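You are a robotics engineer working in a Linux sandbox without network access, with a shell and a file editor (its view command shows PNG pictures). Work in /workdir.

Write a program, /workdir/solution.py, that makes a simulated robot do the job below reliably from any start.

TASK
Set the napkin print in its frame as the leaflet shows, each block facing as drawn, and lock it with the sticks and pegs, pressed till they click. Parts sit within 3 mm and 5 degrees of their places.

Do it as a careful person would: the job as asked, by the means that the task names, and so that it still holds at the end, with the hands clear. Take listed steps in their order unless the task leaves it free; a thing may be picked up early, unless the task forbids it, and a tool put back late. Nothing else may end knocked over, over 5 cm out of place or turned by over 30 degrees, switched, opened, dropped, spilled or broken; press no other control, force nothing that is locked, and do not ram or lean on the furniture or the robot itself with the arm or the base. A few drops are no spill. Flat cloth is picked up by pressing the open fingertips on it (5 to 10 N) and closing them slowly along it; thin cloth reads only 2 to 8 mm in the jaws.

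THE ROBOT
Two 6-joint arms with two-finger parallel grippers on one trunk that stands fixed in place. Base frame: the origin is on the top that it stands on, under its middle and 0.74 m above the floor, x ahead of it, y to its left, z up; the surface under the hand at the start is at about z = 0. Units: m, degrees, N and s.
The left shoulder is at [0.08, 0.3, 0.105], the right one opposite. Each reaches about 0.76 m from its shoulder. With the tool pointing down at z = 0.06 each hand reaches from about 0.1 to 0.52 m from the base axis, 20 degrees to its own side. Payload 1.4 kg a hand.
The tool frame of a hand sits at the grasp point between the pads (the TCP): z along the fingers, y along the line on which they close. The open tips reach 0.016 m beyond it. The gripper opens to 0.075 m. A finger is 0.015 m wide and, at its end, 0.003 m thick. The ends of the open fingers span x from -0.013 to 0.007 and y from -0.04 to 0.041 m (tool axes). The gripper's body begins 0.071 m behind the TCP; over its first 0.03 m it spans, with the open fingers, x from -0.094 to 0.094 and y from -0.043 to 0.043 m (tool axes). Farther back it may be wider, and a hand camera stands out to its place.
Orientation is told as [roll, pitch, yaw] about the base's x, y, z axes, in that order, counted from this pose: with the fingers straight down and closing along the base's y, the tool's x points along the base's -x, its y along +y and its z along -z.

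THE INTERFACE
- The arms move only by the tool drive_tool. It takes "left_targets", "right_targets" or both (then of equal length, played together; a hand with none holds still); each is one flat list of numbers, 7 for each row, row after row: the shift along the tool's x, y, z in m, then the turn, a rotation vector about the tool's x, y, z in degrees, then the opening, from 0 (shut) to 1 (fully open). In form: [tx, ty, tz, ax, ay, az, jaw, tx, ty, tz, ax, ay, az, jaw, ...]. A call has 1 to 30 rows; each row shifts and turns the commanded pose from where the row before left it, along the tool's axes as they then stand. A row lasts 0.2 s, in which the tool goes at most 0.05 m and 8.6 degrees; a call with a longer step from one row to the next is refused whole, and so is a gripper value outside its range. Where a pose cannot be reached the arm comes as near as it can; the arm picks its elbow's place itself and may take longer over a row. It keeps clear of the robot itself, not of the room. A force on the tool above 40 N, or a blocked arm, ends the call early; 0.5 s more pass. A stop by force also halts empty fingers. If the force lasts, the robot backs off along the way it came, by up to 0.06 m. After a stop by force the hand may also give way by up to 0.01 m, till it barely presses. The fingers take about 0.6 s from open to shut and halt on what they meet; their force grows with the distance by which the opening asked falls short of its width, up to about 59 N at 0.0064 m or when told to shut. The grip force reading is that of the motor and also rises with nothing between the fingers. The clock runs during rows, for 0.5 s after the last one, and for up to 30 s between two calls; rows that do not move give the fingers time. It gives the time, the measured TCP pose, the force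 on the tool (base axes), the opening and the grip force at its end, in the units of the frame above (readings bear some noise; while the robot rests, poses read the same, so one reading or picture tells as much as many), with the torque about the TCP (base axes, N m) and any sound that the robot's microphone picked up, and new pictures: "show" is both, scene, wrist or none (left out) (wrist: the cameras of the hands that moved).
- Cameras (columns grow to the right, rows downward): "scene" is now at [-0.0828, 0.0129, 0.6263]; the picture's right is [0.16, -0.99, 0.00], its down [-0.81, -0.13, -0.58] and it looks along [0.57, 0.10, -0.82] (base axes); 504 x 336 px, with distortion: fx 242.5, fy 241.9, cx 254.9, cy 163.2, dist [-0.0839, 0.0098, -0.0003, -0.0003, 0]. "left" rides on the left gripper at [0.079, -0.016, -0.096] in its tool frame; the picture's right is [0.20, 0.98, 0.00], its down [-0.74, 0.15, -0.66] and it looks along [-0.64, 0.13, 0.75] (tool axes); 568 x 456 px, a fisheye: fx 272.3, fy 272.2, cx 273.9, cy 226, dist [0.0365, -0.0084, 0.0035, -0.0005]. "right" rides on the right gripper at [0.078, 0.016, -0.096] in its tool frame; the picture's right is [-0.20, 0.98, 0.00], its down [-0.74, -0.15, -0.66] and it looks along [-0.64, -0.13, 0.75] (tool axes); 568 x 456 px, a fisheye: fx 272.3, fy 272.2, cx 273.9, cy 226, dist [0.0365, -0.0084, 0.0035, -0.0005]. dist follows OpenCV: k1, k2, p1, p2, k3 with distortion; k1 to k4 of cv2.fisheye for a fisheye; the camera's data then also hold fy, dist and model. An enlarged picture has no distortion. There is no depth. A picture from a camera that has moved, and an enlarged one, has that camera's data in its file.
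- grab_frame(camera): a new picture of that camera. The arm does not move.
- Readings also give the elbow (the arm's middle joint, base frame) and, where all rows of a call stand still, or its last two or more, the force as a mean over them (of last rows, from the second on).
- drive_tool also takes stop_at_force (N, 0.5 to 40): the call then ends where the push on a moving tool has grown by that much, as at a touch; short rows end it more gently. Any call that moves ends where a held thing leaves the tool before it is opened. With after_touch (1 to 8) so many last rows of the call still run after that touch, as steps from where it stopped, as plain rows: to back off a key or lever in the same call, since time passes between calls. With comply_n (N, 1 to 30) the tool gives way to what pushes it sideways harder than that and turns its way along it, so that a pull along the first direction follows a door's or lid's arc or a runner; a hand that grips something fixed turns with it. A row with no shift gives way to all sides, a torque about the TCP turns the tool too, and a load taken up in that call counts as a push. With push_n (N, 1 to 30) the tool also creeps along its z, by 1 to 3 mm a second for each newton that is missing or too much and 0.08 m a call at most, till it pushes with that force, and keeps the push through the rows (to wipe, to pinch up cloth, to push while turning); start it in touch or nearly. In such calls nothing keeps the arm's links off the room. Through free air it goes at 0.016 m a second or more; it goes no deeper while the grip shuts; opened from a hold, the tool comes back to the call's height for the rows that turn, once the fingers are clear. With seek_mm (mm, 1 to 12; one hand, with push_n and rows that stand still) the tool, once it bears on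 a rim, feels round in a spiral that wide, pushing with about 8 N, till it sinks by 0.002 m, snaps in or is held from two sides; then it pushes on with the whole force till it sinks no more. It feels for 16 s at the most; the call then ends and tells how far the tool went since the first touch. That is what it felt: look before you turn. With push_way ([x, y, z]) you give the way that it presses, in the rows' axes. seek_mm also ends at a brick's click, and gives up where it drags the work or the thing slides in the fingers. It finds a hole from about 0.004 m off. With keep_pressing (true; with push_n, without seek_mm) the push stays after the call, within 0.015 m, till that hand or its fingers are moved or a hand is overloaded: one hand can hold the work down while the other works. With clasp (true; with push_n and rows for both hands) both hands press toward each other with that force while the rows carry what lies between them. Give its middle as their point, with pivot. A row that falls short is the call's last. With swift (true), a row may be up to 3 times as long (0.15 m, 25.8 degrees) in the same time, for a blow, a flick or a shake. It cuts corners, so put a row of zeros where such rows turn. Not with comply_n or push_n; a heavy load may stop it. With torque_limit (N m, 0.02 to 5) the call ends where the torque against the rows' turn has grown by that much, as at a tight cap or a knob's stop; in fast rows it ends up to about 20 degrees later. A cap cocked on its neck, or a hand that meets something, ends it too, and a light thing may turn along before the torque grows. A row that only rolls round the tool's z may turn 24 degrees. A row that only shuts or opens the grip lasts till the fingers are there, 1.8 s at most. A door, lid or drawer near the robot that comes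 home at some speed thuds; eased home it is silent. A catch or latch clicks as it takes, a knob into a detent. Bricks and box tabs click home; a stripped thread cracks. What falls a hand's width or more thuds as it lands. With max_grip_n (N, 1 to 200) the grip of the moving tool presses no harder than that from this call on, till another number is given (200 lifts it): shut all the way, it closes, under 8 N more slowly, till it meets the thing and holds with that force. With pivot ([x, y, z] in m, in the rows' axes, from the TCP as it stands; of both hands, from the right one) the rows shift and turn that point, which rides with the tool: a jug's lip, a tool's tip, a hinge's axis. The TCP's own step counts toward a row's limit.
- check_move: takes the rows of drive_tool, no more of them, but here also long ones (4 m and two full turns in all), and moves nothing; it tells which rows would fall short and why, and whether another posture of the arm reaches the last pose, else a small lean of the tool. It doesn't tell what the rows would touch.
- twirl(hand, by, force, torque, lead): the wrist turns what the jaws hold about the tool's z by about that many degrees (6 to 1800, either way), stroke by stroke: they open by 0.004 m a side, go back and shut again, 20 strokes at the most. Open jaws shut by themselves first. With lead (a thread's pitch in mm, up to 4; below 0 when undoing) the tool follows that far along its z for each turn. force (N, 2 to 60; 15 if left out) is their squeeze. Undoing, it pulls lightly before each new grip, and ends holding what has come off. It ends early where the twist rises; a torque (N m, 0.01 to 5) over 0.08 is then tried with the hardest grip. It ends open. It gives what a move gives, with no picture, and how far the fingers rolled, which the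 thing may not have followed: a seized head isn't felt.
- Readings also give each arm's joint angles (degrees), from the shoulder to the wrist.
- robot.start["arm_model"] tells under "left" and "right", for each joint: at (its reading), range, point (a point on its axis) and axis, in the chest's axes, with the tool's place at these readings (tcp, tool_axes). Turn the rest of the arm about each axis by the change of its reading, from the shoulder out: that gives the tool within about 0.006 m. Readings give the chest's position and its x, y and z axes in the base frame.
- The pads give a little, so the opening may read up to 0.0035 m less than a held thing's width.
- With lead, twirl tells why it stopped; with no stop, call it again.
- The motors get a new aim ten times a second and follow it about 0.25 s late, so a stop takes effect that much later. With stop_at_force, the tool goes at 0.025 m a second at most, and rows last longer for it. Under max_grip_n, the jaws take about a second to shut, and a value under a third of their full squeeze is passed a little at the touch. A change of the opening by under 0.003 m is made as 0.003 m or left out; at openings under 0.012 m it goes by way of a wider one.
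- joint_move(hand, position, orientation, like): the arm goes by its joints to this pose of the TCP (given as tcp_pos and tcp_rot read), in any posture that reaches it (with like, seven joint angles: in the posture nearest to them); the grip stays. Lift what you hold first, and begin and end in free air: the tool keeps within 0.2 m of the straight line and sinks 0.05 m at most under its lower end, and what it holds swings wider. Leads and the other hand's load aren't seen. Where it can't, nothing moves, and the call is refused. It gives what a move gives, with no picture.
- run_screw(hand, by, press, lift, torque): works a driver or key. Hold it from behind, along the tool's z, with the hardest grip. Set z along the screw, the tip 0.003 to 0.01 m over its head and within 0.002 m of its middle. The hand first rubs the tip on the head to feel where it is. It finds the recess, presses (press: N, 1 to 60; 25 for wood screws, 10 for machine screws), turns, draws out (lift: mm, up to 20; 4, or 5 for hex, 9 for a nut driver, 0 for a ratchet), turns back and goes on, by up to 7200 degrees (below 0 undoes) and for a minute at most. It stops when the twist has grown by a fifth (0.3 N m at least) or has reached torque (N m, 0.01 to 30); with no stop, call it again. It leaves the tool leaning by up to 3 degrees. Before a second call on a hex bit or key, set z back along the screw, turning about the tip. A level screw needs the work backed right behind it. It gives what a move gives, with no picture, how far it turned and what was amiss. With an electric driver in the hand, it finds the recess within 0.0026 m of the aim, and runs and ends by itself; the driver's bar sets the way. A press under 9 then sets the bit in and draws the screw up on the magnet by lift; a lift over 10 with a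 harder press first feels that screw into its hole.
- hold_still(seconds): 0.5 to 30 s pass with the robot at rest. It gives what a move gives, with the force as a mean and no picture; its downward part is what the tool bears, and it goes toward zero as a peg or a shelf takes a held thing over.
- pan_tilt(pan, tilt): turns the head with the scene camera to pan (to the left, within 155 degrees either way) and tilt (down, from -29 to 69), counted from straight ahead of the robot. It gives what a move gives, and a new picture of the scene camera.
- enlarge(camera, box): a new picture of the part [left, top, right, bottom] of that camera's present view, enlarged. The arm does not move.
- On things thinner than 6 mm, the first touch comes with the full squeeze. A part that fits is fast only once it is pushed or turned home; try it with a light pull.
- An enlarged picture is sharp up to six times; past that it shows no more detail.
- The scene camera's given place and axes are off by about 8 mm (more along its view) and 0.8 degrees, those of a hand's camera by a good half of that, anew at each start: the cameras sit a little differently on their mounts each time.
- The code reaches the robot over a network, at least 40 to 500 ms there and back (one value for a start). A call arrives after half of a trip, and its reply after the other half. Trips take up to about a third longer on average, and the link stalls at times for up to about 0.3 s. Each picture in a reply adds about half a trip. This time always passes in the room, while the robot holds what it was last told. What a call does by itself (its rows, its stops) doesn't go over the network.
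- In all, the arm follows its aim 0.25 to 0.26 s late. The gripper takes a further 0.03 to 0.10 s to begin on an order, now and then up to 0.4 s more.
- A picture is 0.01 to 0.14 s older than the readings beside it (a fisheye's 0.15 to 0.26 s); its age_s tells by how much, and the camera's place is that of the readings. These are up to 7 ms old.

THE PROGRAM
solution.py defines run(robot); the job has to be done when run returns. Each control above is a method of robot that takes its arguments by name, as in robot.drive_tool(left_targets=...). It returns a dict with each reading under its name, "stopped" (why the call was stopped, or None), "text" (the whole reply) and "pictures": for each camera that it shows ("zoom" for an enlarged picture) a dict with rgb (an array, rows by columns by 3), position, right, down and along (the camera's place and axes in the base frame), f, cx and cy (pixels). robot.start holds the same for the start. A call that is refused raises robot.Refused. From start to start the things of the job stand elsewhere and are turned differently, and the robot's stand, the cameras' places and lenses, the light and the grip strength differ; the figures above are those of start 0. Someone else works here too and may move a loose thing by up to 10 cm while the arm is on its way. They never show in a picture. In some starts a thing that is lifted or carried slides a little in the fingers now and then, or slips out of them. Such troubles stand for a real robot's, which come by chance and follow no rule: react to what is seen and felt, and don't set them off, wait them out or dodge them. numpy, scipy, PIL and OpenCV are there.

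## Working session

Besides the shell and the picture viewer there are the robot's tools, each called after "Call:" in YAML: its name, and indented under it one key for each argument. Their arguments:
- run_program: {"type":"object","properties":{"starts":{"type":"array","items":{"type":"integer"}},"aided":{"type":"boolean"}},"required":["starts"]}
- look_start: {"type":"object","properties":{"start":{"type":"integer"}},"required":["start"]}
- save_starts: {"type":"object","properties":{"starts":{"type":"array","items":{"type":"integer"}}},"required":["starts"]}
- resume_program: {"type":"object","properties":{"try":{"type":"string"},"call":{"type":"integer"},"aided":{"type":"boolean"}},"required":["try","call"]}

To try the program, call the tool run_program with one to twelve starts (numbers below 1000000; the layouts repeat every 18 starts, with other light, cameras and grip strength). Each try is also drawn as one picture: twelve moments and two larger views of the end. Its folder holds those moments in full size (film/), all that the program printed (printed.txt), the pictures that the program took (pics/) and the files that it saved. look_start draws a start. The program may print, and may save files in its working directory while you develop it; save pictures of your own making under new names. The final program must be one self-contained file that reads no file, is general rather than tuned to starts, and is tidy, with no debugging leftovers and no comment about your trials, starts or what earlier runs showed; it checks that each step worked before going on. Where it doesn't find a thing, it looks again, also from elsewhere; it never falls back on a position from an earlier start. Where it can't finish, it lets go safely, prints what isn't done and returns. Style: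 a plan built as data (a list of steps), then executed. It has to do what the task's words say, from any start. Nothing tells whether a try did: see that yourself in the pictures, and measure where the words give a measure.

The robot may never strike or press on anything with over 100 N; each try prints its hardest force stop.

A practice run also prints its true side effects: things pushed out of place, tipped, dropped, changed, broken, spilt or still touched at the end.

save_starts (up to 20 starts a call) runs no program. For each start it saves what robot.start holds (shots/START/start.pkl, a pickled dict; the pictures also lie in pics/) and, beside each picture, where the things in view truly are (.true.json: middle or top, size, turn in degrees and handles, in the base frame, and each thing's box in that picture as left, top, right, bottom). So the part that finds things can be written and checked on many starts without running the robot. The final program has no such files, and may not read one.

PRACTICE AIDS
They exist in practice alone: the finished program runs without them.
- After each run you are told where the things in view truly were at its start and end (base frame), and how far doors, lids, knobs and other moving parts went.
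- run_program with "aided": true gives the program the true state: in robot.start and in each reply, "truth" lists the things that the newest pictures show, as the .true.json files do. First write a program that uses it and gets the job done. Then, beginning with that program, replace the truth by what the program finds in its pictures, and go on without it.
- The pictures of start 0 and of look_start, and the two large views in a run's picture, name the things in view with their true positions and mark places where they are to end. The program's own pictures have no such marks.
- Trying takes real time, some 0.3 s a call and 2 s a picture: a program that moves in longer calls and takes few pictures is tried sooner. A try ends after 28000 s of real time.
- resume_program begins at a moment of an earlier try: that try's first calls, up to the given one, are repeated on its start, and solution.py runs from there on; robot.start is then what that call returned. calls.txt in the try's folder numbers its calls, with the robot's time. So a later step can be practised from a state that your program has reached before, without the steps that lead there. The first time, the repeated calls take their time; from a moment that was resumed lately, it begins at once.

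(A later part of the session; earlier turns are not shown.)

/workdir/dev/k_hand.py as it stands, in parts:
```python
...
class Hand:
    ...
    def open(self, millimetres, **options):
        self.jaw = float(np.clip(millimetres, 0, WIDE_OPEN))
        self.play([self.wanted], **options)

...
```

Call:
run_program:
  starts: [306,307,308,309,310,311,312,313,314,315]
  aided: false

```text
start 306: the program ran to its end; ended at 1407 s after 753 calls; force stops 0; side effects: none; picture: runs/049_start306/film.png
truly, at the start (base frame, m): corner block middle [0.203, 0.23, 0.021], turned -169.0 degrees; corner block middle [0.235, 0.28, 0.021], turned -90.0 degrees; corner block middle [0.294, 0.399, 0.021], turned -79.0 degrees; corner block middle [0.267, -0.129, 0.021], turned 76.0 degrees; long border block middle [0.43, 0.232, 0.021], turned 97.0 degrees; long border block middle [0.309, 0.296, 0.021], turned 103.0 degrees; short border block middle [0.244, -0.08, 0.021], turned -157.0 degrees; short border block middle [0.326, 0.215, 0.021], turned 23.0 degrees; flower block middle [0.309, -0.34, 0.021], turned -45.0 degrees; long locking stick middle [0.41, 0.05, 0.018], turned -90.0 degrees; short locking stick middle [0.437, -0.186, 0.018], turned -150.0 degrees; taper peg middle [0.42, -0.334, 0.017], turned 149.0 degrees; taper peg middle [0.445, -0.081, 0.017], turned -103.0 degrees; printing parts board middle [0.325, 0.05, 0.011], turned -90.0 degrees; printing frame middle [0.29, 0.05, 0.019], turned -90.0 degrees; dress form middle [0.61, 0.52, 0.03], turned 80.0 degrees
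truly, at the end (base frame, m): corner block middle [0.268, 0.004, 0.03], turned 90.0 degrees; corner block middle [0.339, 0.124, 0.03], turned -90.0 degrees; corner block middle [0.268, 0.124, 0.03], turned 0.0 degrees; corner block middle [0.339, 0.004, 0.03], turned -180.0 degrees; long border block middle [0.268, 0.064, 0.03], turned 90.0 degrees; long border block middle [0.339, 0.064, 0.03], turned -90.0 degrees; short border block middle [0.304, 0.123, 0.03], turned 0.0 degrees; short border block middle [0.304, 0.004, 0.03], turned -180.0 degrees; flower block middle [0.304, 0.064, 0.03], turned -90.0 degrees; long locking stick middle [0.251, 0.05, 0.027], turned -90.0 degrees; short locking stick middle [0.304, -0.013, 0.027], turned -180.0 degrees; taper peg middle [0.238, 0.063, 0.035], turned -49.0 degrees; taper peg middle [0.302, -0.027, 0.036], turned -123.0 degrees
Trying again: the long stick is not in its place.
The print is set and locked.

start 307: the program ran to its end; ended at 1485 s after 845 calls; force stops 0; side effects: none; picture: runs/049_start307/film.png
truly, at the start (base frame, m): corner block middle [0.17, 0.019, 0.012], turned 111.0 degrees; corner block middle [0.315, 0.311, 0.021], turned 134.0 degrees; corner block middle [0.439, 0.219, 0.021], turned -52.0 degrees; corner block middle [0.276, 0.246, 0.021], turned -78.0 degrees; long border block middle [0.423, 0.296, 0.021], turned 149.0 degrees; long border block middle [0.333, 0.455, 0.021], turned 42.0 degrees; short border block middle [0.304, -0.063, 0.021], turned -23.0 degrees; short border block middle [0.365, -0.101, 0.021], turned -119.0 degrees; flower block middle [0.215, -0.268, 0.021], turned 6.0 degrees; long locking stick middle [0.437, 0.012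, 0.018], turned 124.0 degrees; short locking stick middle [0.474, -0.267, 0.016], turned -143.0 degrees; taper peg middle [0.369, -0.297, 0.016], turned -90.0 degrees; taper peg middle [0.275, -0.17, 0.017], turned -19.0 degrees; printing parts board middle [0.325, 0.1, 0.011], turned -90.0 degrees; printing frame middle [0.29, 0.1, 0.019], turned -90.0 degrees; printing leaflet middle [0.641, 0.05, 0.133], turned -85.0 degrees
truly, at the end (base frame, m): corner block middle [0.268, 0.054, 0.03], turned 90.0 degrees; corner block middle [0.268, 0.174, 0.03], turned 0.0 degrees; corner block middle [0.34, 0.174, 0.03], turned -90.0 degrees; corner block middle [0.34, 0.054, 0.03], turned 180.0 degrees; long border block middle [0.268, 0.114, 0.03], turned 90.0 degrees; long border block middle [0.34, 0.114, 0.03], turned -90.0 degrees; short border block middle [0.304, 0.174, 0.03], turned 0.0 degrees; short border block middle [0.304, 0.054, 0.03], turned 180.0 degrees; flower block middle [0.304, 0.114, 0.03], turned -90.0 degrees; long locking stick middle [0.251, 0.1, 0.027], turned 90.0 degrees; short locking stick middle [0.304, 0.038, 0.027], turned 180.0 degrees; taper peg middle [0.303, 0.024, 0.035], turned -49.0 degrees; taper peg middle [0.238, 0.113, 0.035], turned -56.0 degrees
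Trying again: the left arm was stopped: stopped in row 7 (left hand): the held thing left the tool; the commanded pose is now the measured one.
Trying again: something is in the way of the right hand.
Trying again: something is in the way of the right hand.
The print is set and locked.

start 308: the program ran to its end; ended at 1522 s after 760 calls; force stops 0; side effects: none; picture: runs/049_start308/film.png
truly, at the start (base frame, m): corner block middle [0.172, 0.145, 0.015], turned 115.0 degrees; corner block middle [0.166, 0.256, 0.012], turned 29.0 degrees; corner block middle [0.243, 0.398, 0.021], turned 7.0 degrees; corner block middle [0.33, 0.207, 0.021], turned -63.0 degrees; long border block middle [0.399, 0.233, 0.021], turned 116.0 degrees; long border block middle [0.308, 0.285, 0.021], turned -54.0 degrees; short border block middle [0.276, -0.131, 0.021], turned -155.0 degrees; short border block middle [0.33, -0.115, 0.021], turned -90.0 degrees; flower block middle [0.428, -0.162, 0.021], turned 73.0 degrees; long locking stick middle [0.494, 0.049, 0.005], turned -94.0 degrees; short locking stick middle [0.303, -0.244, 0.018], turned 158.0 degrees; taper peg middle [0.223, -0.191, 0.017], turned -142.0 degrees; taper peg middle [0.346, -0.168, 0.017], turned -160.0 degrees; printing parts board middle [0.325, 0.05, 0.011], turned -90.0 degrees; printing frame middle [0.29, 0.05, 0.019], turned -90.0 degrees; printing leaflet middle [0.629, -0.025, 0.133], turned -84.0 degrees
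truly, at the end (base frame, m): corner block middle [0.268, 0.124, 0.03], turned 0.0 degrees; corner block middle [0.268, 0.004, 0.03], turned 90.0 degrees; corner block middle [0.34, 0.124, 0.03], turned -90.0 degrees; corner block middle [0.339, 0.004, 0.03], turned 180.0 degrees; long border block middle [0.268, 0.064, 0.03], turned 90.0 degrees; long border block middle [0.339, 0.064, 0.03], turned -90.0 degrees; short border block middle [0.304, 0.004, 0.03], turned 180.0 degrees; short border block middle [0.304, 0.124, 0.03], turned 0.0 degrees; flower block middle [0.304, 0.064, 0.03], turned -90.0 degrees; long locking stick middle [0.251, 0.05, 0.027], turned -90.0 degrees; short locking stick middle [0.304, -0.012, 0.027], turned 180.0 degrees; taper peg middle [0.238, 0.063, 0.035], turned -56.0 degrees; taper peg middle [0.303, -0.025, 0.035], turned -71.0 degrees
Trying again: the short border is not where it was.
Trying again: something is in the way of the left hand.
The print is set and locked.

start 309: the program ran to its end; ended at 1472 s after 785 calls; force stops 0; side effects: none; picture: runs/049_start309/film.png
truly, at the start (base frame, m): corner block middle [0.183, 0.165, 0.018], turned -41.0 degrees; corner block middle [0.485, 0.3, 0.012], turned 52.0 degrees; corner block middle [0.262, 0.36, 0.021], turned 87.0 degrees; corner block middle [0.284, 0.237, 0.021], turned -109.0 degrees; long border block middle [0.363, 0.26, 0.021], turned 117.0 degrees; long border block middle [0.233, 0.456, 0.021], turned 5.0 degrees; short border block middle [0.245, -0.065, 0.021], turned 0.0 degrees; short border block middle [0.354, -0.044, 0.021], turned -166.0 degrees; flower block middle [0.261, -0.22, 0.021], turned 61.0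 degrees; long locking stick middle [0.419, 0.033, 0.018], turned -92.0 degrees; short locking stick middle [0.319, -0.317, 0.005], turned -10.0 degrees; taper peg middle [0.465, -0.213, 0.013], turned -33.0 degrees; taper peg middle [0.422, -0.345, 0.008], turned -58.0 degrees; printing parts board middle [0.325, 0.1, 0.011], turned -90.0 degrees; printing frame middle [0.29, 0.1, 0.019], turned -90.0 degrees; printing leaflet middle [0.627, 0.044, 0.133], turned -80.0 degrees
truly, at the end (base frame, m): corner block middle [0.268, 0.174, 0.03], turned 0.0 degrees; corner block middle [0.268, 0.054, 0.03], turned 90.0 degrees; corner block middle [0.34, 0.054, 0.03], turned 180.0 degrees; corner block middle [0.34, 0.173, 0.03], turned -90.0 degrees; long border block middle [0.268, 0.114, 0.03], turned 90.0 degrees; long border block middle [0.34, 0.114, 0.03], turned -90.0 degrees; short border block middle [0.304, 0.173, 0.03], turned 0.0 degrees; short border block middle [0.304, 0.054, 0.03], turned 180.0 degrees; flower block middle [0.304, 0.114, 0.03], turned -90.0 degrees; long locking stick middle [0.251, 0.1, 0.027], turned -90.0 degrees; short locking stick middle [0.304, 0.037, 0.027], turned 0.0 degrees; taper peg middle [0.239, 0.113, 0.035], turned -78.0 degrees; taper peg middle [0.303, 0.024, 0.035], turned -33.0 degrees
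Trying again: the long border is not where it was.
The print is set and locked.

start 310: the program ran to its end; ended at 1761 s after 794 calls; force stops 0; side effects: none; picture: runs/049_start310/film.png
truly, at the start (base frame, m): corner block middle [0.175, 0.088, 0.015], turned -101.0 degrees; corner block middle [0.246, 0.463, 0.021], turned 128.0 degrees; corner block middle [0.175, 0.332, 0.016], turned 126.0 degrees; corner block middle [0.415, 0.24, 0.021], turned -101.0 degrees; long border block middle [0.359, 0.273, 0.021], turned -75.0 degrees; long border block middle [0.342, 0.434, 0.021], turned 58.0 degrees; short border block middle [0.268, -0.038, 0.021], turned 92.0 degrees; short border block middle [0.362, -0.074, 0.021], turned 175.0 degrees; flower block middle [0.235, -0.113, 0.021], turned 4.0 degrees; long locking stick middle [0.44, 0.037, 0.018], turned 79.0 degrees; short locking stick middle [0.308, -0.312, 0.016], turned -59.0 degrees; taper peg middle [0.32, -0.167, 0.017], turned -70.0 degrees; taper peg middle [0.319, -0.219, 0.017], turned -161.0 degrees; printing parts board middle [0.325, 0.1, 0.011], turned -90.0 degrees; printing frame middle [0.29, 0.1, 0.019], turned -90.0 degrees; printing leaflet middle [0.608, 0.065, 0.133], turned -86.0 degrees
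truly, at the end (base frame, m): corner block middle [0.34, 0.054, 0.03], turned 180.0 degrees; corner block middle [0.268, 0.173, 0.03], turned 0.0 degrees; corner block middle [0.268, 0.054, 0.03], turned 90.0 degrees; corner block middle [0.34, 0.173, 0.03], turned -90.0 degrees; long border block middle [0.34, 0.114, 0.03], turned -90.0 degrees; long border block middle [0.268, 0.114, 0.03], turned 90.0 degrees; short border block middle [0.304, 0.173, 0.03], turned 0.0 degrees; short border block middle [0.304, 0.054, 0.03], turned 180.0 degrees; flower block middle [0.304, 0.114, 0.03], turned -90.0 degrees; long locking stick middle [0.251, 0.1, 0.027], turned -90.0 degrees; short locking stick middle [0.304, 0.037, 0.027], turned 0.0 degrees; taper peg middle [0.303, 0.024, 0.035], turned -86.0 degrees; taper peg middle [0.238, 0.113, 0.035], turned 54.0 degrees
Trying again: something is in the way of the right hand.
The print is set and locked.

start 311: the program ran to its end; ended at 1356 s after 624 calls; force stops 0; side effects: none; picture: runs/049_start311/film.png
truly, at the start (base frame, m): corner block middle [0.084, 0.044, 0.012], turned -58.0 degrees; corner block middle [0.248, 0.36, 0.021], turned -24.0 degrees; corner block middle [0.27, 0.452, 0.021], turned -137.0 degrees; corner block middle [0.305, 0.228, 0.021], turned -19.0 degrees; long border block middle [0.386, 0.262, 0.021], turned -1.0 degrees; long border block middle [0.335, 0.375, 0.021], turned 122.0 degrees; short border block middle [0.262, -0.038, 0.021], turned 58.0 degrees; short border block middle [0.386, -0.048, 0.021], turned 162.0 degrees; flower block middle [0.295, -0.203, 0.021], turned -90.0 degrees; long locking stick middle [0.41, 0.1, 0.018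], turned -90.0 degrees; short locking stick middle [0.398, -0.143, 0.018], turned -5.0 degrees; taper peg middle [0.467, -0.035, 0.013], turned -12.0 degrees; taper peg middle [0.391, -0.334, 0.008], turned -179.0 degrees; printing parts board middle [0.325, 0.1, 0.011], turned -90.0 degrees; printing frame middle [0.29, 0.1, 0.019], turned -90.0 degrees; printing leaflet middle [0.643, 0.042, 0.133], turned -86.0 degrees
truly, at the end (base frame, m): corner block middle [0.268, 0.054, 0.03], turned 90.0 degrees; corner block middle [0.268, 0.174, 0.03], turned 0.0 degrees; corner block middle [0.339, 0.054, 0.03], turned -180.0 degrees; corner block middle [0.339, 0.174, 0.03], turned -90.0 degrees; long border block middle [0.339, 0.114, 0.03], turned -90.0 degrees; long border block middle [0.268, 0.114, 0.03], turned 90.0 degrees; short border block middle [0.304, 0.174, 0.03], turned 0.0 degrees; short border block middle [0.304, 0.054, 0.03], turned -180.0 degrees; flower block middle [0.304, 0.114, 0.03], turned -90.0 degrees; long locking stick middle [0.251, 0.1, 0.027], turned -90.0 degrees; short locking stick middle [0.304, 0.037, 0.027], turned 0.0 degrees; taper peg middle [0.238, 0.113, 0.035], turned 33.0 degrees; taper peg middle [0.303, 0.024, 0.035], turned 84.0 degrees
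Trying again: the long border is not where it was.
The print is set and locked.

start 312: the program ran to its end; ended at 1374 s after 695 calls; force stops 0; side effects: none; picture: runs/049_start312/film.png
truly, at the start (base frame, m): corner block middle [0.094, 0.015, 0.012], turned -77.0 degrees; corner block middle [0.294, 0.328, 0.021], turned 142.0 degrees; corner block middle [0.304, 0.44, 0.021], turned 154.0 degrees; corner block middle [0.242, 0.289, 0.021], turned -69.0 degrees; long border block middle [0.354, 0.265, 0.021], turned -90.0 degrees; long border block middle [0.222, 0.483, 0.021], turned 159.0 degrees; short border block middle [0.219, -0.085, 0.021], turned 92.0 degrees; short border block middle [0.331, -0.1, 0.021], turned -176.0 degrees; flower block middle [0.205, -0.223, 0.021], turned -35.0 degrees; long locking stick middle [0.405, 0.007, 0.018], turned -76.0 degrees; short locking stick middle [0.428, -0.246, 0.016], turned -178.0 degrees; taper peg middle [0.404, -0.137, 0.017], turned -35.0 degrees; taper peg middle [0.386, -0.2, 0.017], turned 76.0 degrees; printing parts board middle [0.275, 0.1, 0.011], turned -90.0 degrees; printing leaflet middle [0.593, 0.109, 0.133], turned -102.0 degrees; printing frame middle [0.24, 0.1, 0.019], turned -90.0 degrees
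truly, at the end (base frame, m): corner block middle [0.218, 0.054, 0.03], turned 90.0 degrees; corner block middle [0.289, 0.054, 0.03], turned 180.0 degrees; corner block middle [0.218, 0.174, 0.03], turned 0.0 degrees; corner block middle [0.29, 0.174, 0.03], turned -90.0 degrees; long border block middle [0.29, 0.114, 0.03], turned -90.0 degrees; long border block middle [0.218, 0.114, 0.03], turned 90.0 degrees; short border block middle [0.254, 0.054, 0.03], turned 180.0 degrees; short border block middle [0.254, 0.174, 0.03], turned 0.0 degrees; flower block middle [0.254, 0.114, 0.03], turned -90.0 degrees; long locking stick middle [0.201, 0.101, 0.027], turned 90.0 degrees; short locking stick middle [0.254, 0.038, 0.027], turned 180.0 degrees; taper peg middle [0.254, 0.025, 0.035], turned 41.0 degrees; taper peg middle [0.189, 0.113, 0.035], turned -42.0 degrees
Trying again: the short border is not where it was.
The print is set and locked.

start 313: the program ran to its end; ended at 1996 s after 967 calls; force stops 0; side effects: none; picture: runs/049_start313/film.png
truly, at the start (base frame, m): corner block middle [0.161, 0.168, 0.012], turned -111.0 degrees; corner block middle [0.484, 0.22, 0.012], turned -120.0 degrees; corner block middle [0.417, 0.318, 0.021], turned -69.0 degrees; corner block middle [0.27, -0.041, 0.021], turned -2.0 degrees; long border block middle [0.316, 0.287, 0.021], turned -35.0 degrees; long border block middle [0.286, 0.477, 0.021], turned -61.0 degrees; short border block middle [0.381, -0.096, 0.021], turned 44.0 degrees; short border block middle [0.401, -0.031, 0.021], turned -136.0 degrees; flower block middle [0.256, -0.21, 0.021], turned 84.0 degrees; long locking stick middle [0.41, 0.1, 0.018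], turned -90.0 degrees; short locking stick middle [0.399, -0.34, 0.014], turned -82.0 degrees; taper peg middle [0.466, -0.215, 0.013], turned -30.0 degrees; taper peg middle [0.355, -0.247, 0.017], turned -47.0 degrees; printing parts board middle [0.325, 0.1, 0.011], turned -90.0 degrees; printing frame middle [0.29, 0.1, 0.019], turned -90.0 degrees; printing leaflet middle [0.64, 0.029, 0.133], turned -86.0 degrees
truly, at the end (base frame, m): corner block middle [0.269, 0.173, 0.03], turned 0.0 degrees; corner block middle [0.268, 0.054, 0.03], turned 90.0 degrees; corner block middle [0.34, 0.174, 0.03], turned -90.0 degrees; corner block middle [0.34, 0.054, 0.03], turned -180.0 degrees; long border block middle [0.269, 0.114, 0.03], turned 90.0 degrees; long border block middle [0.34, 0.114, 0.03], turned -90.0 degrees; short border block middle [0.304, 0.174, 0.03], turned 0.0 degrees; short border block middle [0.304, 0.054, 0.03], turned -180.0 degrees; flower block middle [0.304, 0.114, 0.03], turned -90.0 degrees; long locking stick middle [0.251, 0.1, 0.027], turned -90.0 degrees; short locking stick middle [0.304, 0.038, 0.027], turned -180.0 degrees; taper peg middle [0.239, 0.113, 0.035], turned -122.0 degrees; taper peg middle [0.32, 0.023, 0.03], turned -84.0 degrees
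Trying again: the right peg does not click.
Trying again: the right peg does not click.
Trying again: the right peg does not click.
Trying again: the right peg does not click.
Trying again: the right peg does not click.
Stopping, as too many attempts have failed.
Not done: right peg.

start 314: the program ran to its end; ended at 1464 s after 782 calls; force stops 0; side effects: none; picture: runs/049_start314/film.png
truly, at the start (base frame, m): corner block middle [0.133, 0.166, 0.018], turned 120.0 degrees; corner block middle [0.289, 0.266, 0.021], turned -109.0 degrees; corner block middle [0.118, 0.3, 0.012], turned -123.0 degrees; corner block middle [0.229, 0.215, 0.021], turned 118.0 degrees; long border block middle [0.385, 0.216, 0.021], turned 174.0 degrees; long border block middle [0.286, 0.411, 0.021], turned 79.0 degrees; short border block middle [0.235, -0.095, 0.021], turned 33.0 degrees; short border block middle [0.374, -0.159, 0.021], turned 49.0 degrees; flower block middle [0.227, -0.194, 0.021], turned -44.0 degrees; long locking stick middle [0.397, 0.077, 0.018], turned -79.0 degrees; short locking stick middle [0.177, -0.315, 0.018], turned -25.0 degrees; taper peg middle [0.379, -0.232, 0.022], turned -13.0 degrees; taper peg middle [0.436, -0.281, 0.008], turned 63.0 degrees; printing parts board middle [0.275, 0.05, 0.011], turned -90.0 degrees; printing frame middle [0.24, 0.05, 0.019], turned -90.0 degrees; printing leaflet middle [0.587, 0.042, 0.133], turned -84.0 degrees
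truly, at the end (base frame, m): corner block middle [0.218, 0.123, 0.03], turned 0.0 degrees; corner block middle [0.29, 0.123, 0.03], turned -90.0 degrees; corner block middle [0.218, 0.004, 0.03], turned 90.0 degrees; corner block middle [0.289, 0.004, 0.03], turned -180.0 degrees; long border block middle [0.218, 0.064, 0.03], turned 90.0 degrees; long border block middle [0.289, 0.064, 0.03], turned -90.0 degrees; short border block middle [0.254, 0.123, 0.03], turned 0.0 degrees; short border block middle [0.253, 0.004, 0.03], turned 180.0 degrees; flower block middle [0.254, 0.064, 0.03], turned -90.0 degrees; long locking stick middle [0.201, 0.049, 0.027], turned -90.0 degrees; short locking stick middle [0.254, -0.013, 0.027], turned 0.0 degrees; taper peg middle [0.188, 0.063, 0.035], turned 50.0 degrees; taper peg middle [0.253, -0.026, 0.035], turned -49.0 degrees
The print is set and locked.

start 315: the program ran to its end; ended at 1461 s after 650 calls; force stops 0; side effects: none; picture: runs/049_start315/film.png
truly, at the start (base frame, m): corner block middle [0.205, 0.171, 0.021], turned 45.0 degrees; corner block middle [0.448, 0.192, 0.021], turned 27.0 degrees; corner block middle [0.238, 0.341, 0.021], turned -111.0 degrees; corner block middle [0.39, 0.109, 0.021], turned 115.0 degrees; long border block middle [0.309, 0.189, 0.021], turned -99.0 degrees; long border block middle [0.322, 0.338, 0.021], turned 21.0 degrees; short border block middle [0.381, -0.162, 0.021], turned 157.0 degrees; short border block middle [0.24, -0.139, 0.021], turned 89.0 degrees; flower block middle [0.235, -0.239, 0.021], turned 75.0 degrees; long locking stick middle [0.427, -0.096, 0.018], turned -89.0 degrees; short locking stick middle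 [0.388, -0.216, 0.018], turned -4.0 degrees; taper peg middle [0.298, -0.375, 0.017], turned -6.0 degrees; taper peg middle [0.463, -0.259, 0.014], turned 14.0 degrees; printing parts board middle [0.325, 0.0, 0.011], turned -90.0 degrees; printing leaflet middle [0.624, -0.062, 0.133], turned -87.0 degrees; dress form middle [0.61, 0.47, 0.03], turned 80.0 degrees
truly, at the end (base frame, m): corner block middle [0.339, 0.074, 0.03], turned -90.0 degrees; corner block middle [0.268, 0.074, 0.03], turned 0.0 degrees; corner block middle [0.268, -0.046, 0.03], turned 90.0 degrees; corner block middle [0.339, -0.046, 0.03], turned -180.0 degrees; long border block middle [0.339, 0.014, 0.03], turned -90.0 degrees; long border block middle [0.268, 0.014, 0.03], turned 90.0 degrees; short border block middle [0.304, -0.046, 0.03], turned -180.0 degrees; short border block middle [0.304, 0.074, 0.03], turned 0.0 degrees; flower block middle [0.304, 0.014, 0.03], turned -90.0 degrees; long locking stick middle [0.251, 0.0, 0.027], turned -90.0 degrees; short locking stick middle [0.304, -0.062, 0.027], turned 0.0 degrees; taper peg middle [0.238, 0.013, 0.035], turned -34.0 degrees; taper peg middle [0.303, -0.076, 0.035], turned 4.0 degrees
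Trying again: the long stick is not in its place.
The print is set and locked.
```

```bash
cd /workdir; cp solution.py bak/clean_g.py; ls runs/049_start313 runs/049_start313/film; cat runs/049_start313/printed.txt; wc -l runs/049_start313/calls.txt; ls runs/049_start313/pics | tail -30
```

```text
runs/049_start313:
calls.txt
film
film.png
pics
printed.txt
solution.py

runs/049_start313/film:
00_0s.png
01_84s.png
02_141s.png
03_237s.png
04_376s.png
05_587s.png
06_814s.png
07_1064s.png
08_1314s.png
09_1619s.png
10_1845s.png
11_1996s.png
Trying again: the right peg does not click.
Trying again: the right peg does not click.
Trying again: the right peg does not click.
Trying again: the right peg does not click.
Trying again: the right peg does not click.
Stopping, as too many attempts have failed.
Not done: right peg.
967 runs/049_start313/calls.txt
970_zoom.json
970_zoom.png
971_zoom.json
971_zoom.png
972_zoom.json
972_zoom.png
973_zoom.json
973_zoom.png
974_zoom.json
974_zoom.png
975_zoom.json
975_zoom.png
976_zoom.json
976_zoom.png
981_left.json
981_left.png
993_scene.json
993_scene.png
994_zoom.json
994_zoom.png
995_zoom.json
995_zoom.png
996_zoom.json
996_zoom.png
997_zoom.json
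997_zoom.png
998_zoom.json
998_zoom.png
999_zoom.json
999_zoom.png
```

View /workdir/runs/049_start313/film.png

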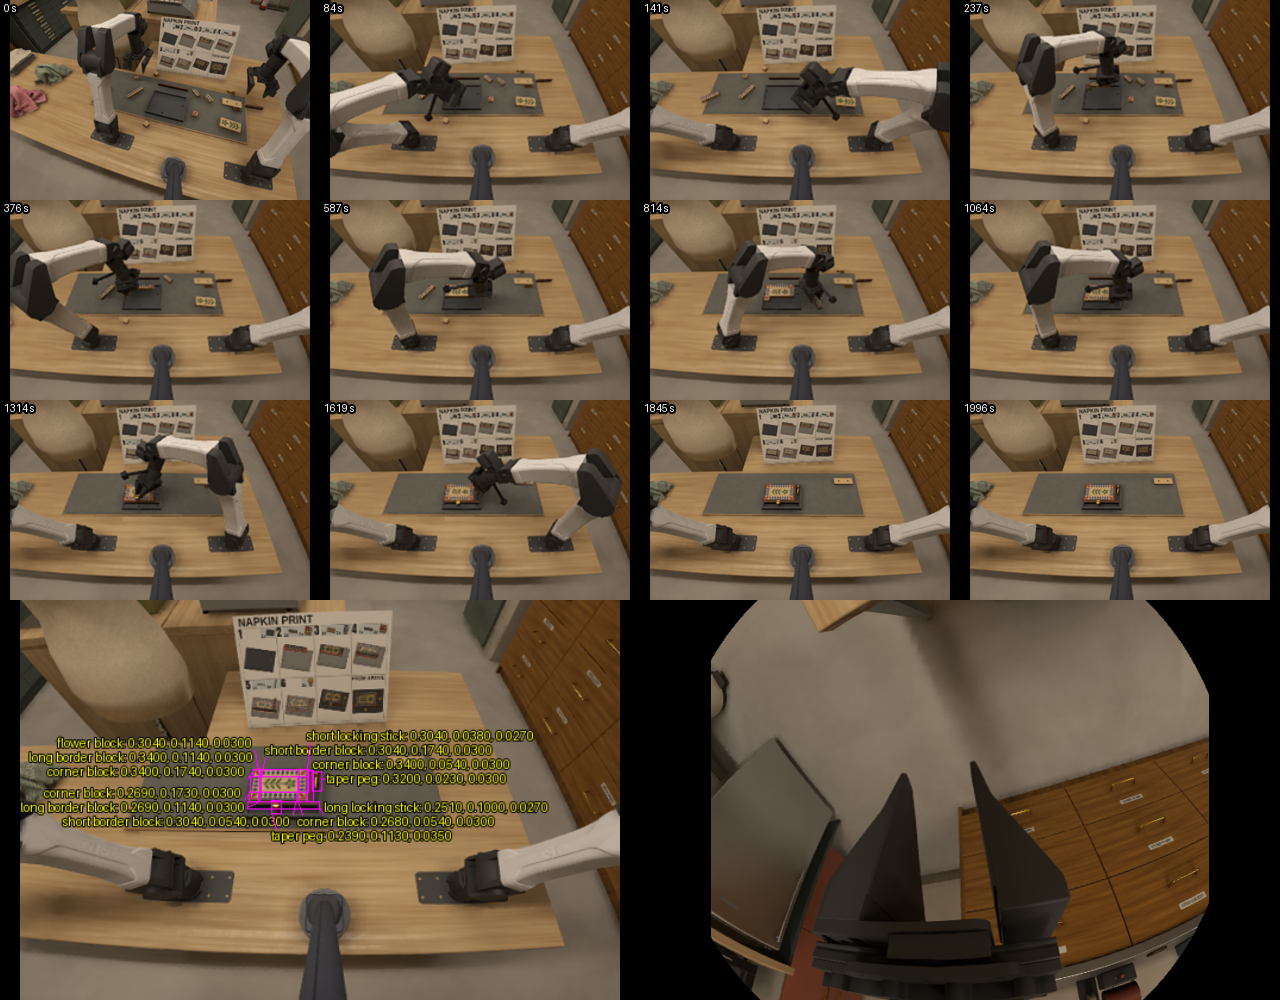

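```bash
cd /workdir; R=runs/049_start313; grep -n "" $R/calls.txt | sed -n 770,850p | cut -c1-230; ls $R/pics | awk -F_ '$1>=780 && $1<=900' | grep png | tr '\n' ' '
python3 - <<'E'
from PIL import Image, ImageDraw
import glob
W=Image.new('RGB',(5*380,2*330))
for i,s in enumerate(range(306,316)):
    z=sorted(glob.glob(f'/workdir/runs/049_start{s}/film/11_*.png'))[0]
    im=Image.open(z).convert('RGB'); w,h=im.size
    c=im.crop((int(w*.33),int(h*.33),int(w*.62),int(h*.70))).resize((380,330),Image.LANCZOS)
    ImageDraw.Draw(c).text((4,4),str(s),fill=(255,255,0))
    W.paste(c,((i%5)*380,(i//5)*330))
W.save('/workdir/dev/ends049.png'); print(w,h)
E
```

```text
770:770 1568.5 s drive_tool
771:771 1570.9 s drive_tool
772:772 1573.2 s drive_tool
773:773 1574.6 s drive_tool
774:774 1581.3 s drive_tool
775:775 1582.5 s drive_tool
776:776 1589.2 s drive_tool
777:777 1590.2 s drive_tool
778:778 1592.7 s drive_tool
779:779 1595.1 s drive_tool
780:780 1597.4 s drive_tool
781:781 1599.8 s drive_tool
782:782 1601.1 s drive_tool
783:783 1607.9 s drive_tool
784:784 1609.0 s drive_tool
785:785 1615.8 s drive_tool
786:786 1616.8 s drive_tool
787:787 1619.3 s drive_tool
788:788 1621.7 s drive_tool
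789:789 1624.0 s drive_tool
790:790 1626.3 s drive_tool
791:791 1628.7 s drive_tool
792:792 1630.0 s drive_tool
793:793 1636.8 s drive_tool
794:794 1637.9 s drive_tool
795:795 1644.7 s drive_tool
796:796 1645.7 s drive_tool
797:797 1648.2 s drive_tool
798:798 1650.6 s drive_tool
799:799 1652.9 s drive_tool
800:800 1655.3 s drive_tool
801:801 1656.6 s drive_tool
802:802 1663.4 s drive_tool
803:803 1664.5 s drive_tool
804:804 1671.3 s drive_tool
805:805 1672.2 s drive_tool
806:806 1674.8 s drive_tool
807:807 1677.1 s drive_tool
808:808 1679.5 s drive_tool
809:809 1681.8 s drive_tool
810:810 1683.2 s drive_tool
811:811 1689.9 s drive_tool
812:812 1691.1 s drive_tool
813:813 1697.9 s drive_tool
814:814 1698.8 s drive_tool
815:815 1701.3 s drive_tool
816:816 1703.7 s drive_tool
817:817 1706.0 s drive_tool
818:818 1708.4 s drive_tool
819:819 1710.7 s drive_tool
820:820 1712.1 s drive_tool
821:821 1718.8 s drive_tool
822:822 1720.0 s drive_tool
823:823 1721.9 s drive_tool
824:824 1725.1 s drive_tool
825:825 1728.2 s drive_tool
826:826 1731.7 s drive_tool
827:827 1732.6 s drive_tool
828:828 1733.6 s joint_move
829:829 1740.3 s drive_tool
830:830 1746.4 s drive_tool
831:831 1747.3 s drive_tool
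832:832 1748.3 s joint_move
833:833 1750.2 s drive_tool
834:834 1751.4 s drive_tool
835:835 1752.9 s drive_tool
836:836 1753.9 s drive_tool
837:837 1754.8 s joint_move
838:838 1761.6 s drive_tool
839:839 1763.5 s drive_tool
840:840 1764.5 s drive_tool
841:841 1765.7 s pan_tilt
842:842 1766.0 s enlarge
843:843 1766.4 s enlarge
844:844 1766.8 s enlarge
845:845 1767.1 s enlarge
846:846 1767.5 s enlarge
847:847 1767.8 s enlarge
848:848 1768.2 s enlarge
849:849 1768.5 s enlarge
850:850 1777.9 s drive_tool
784_right.png 789_right.png 797_right.png 804_zoom.png 814_zoom.png 900_scene.png 640 400
```

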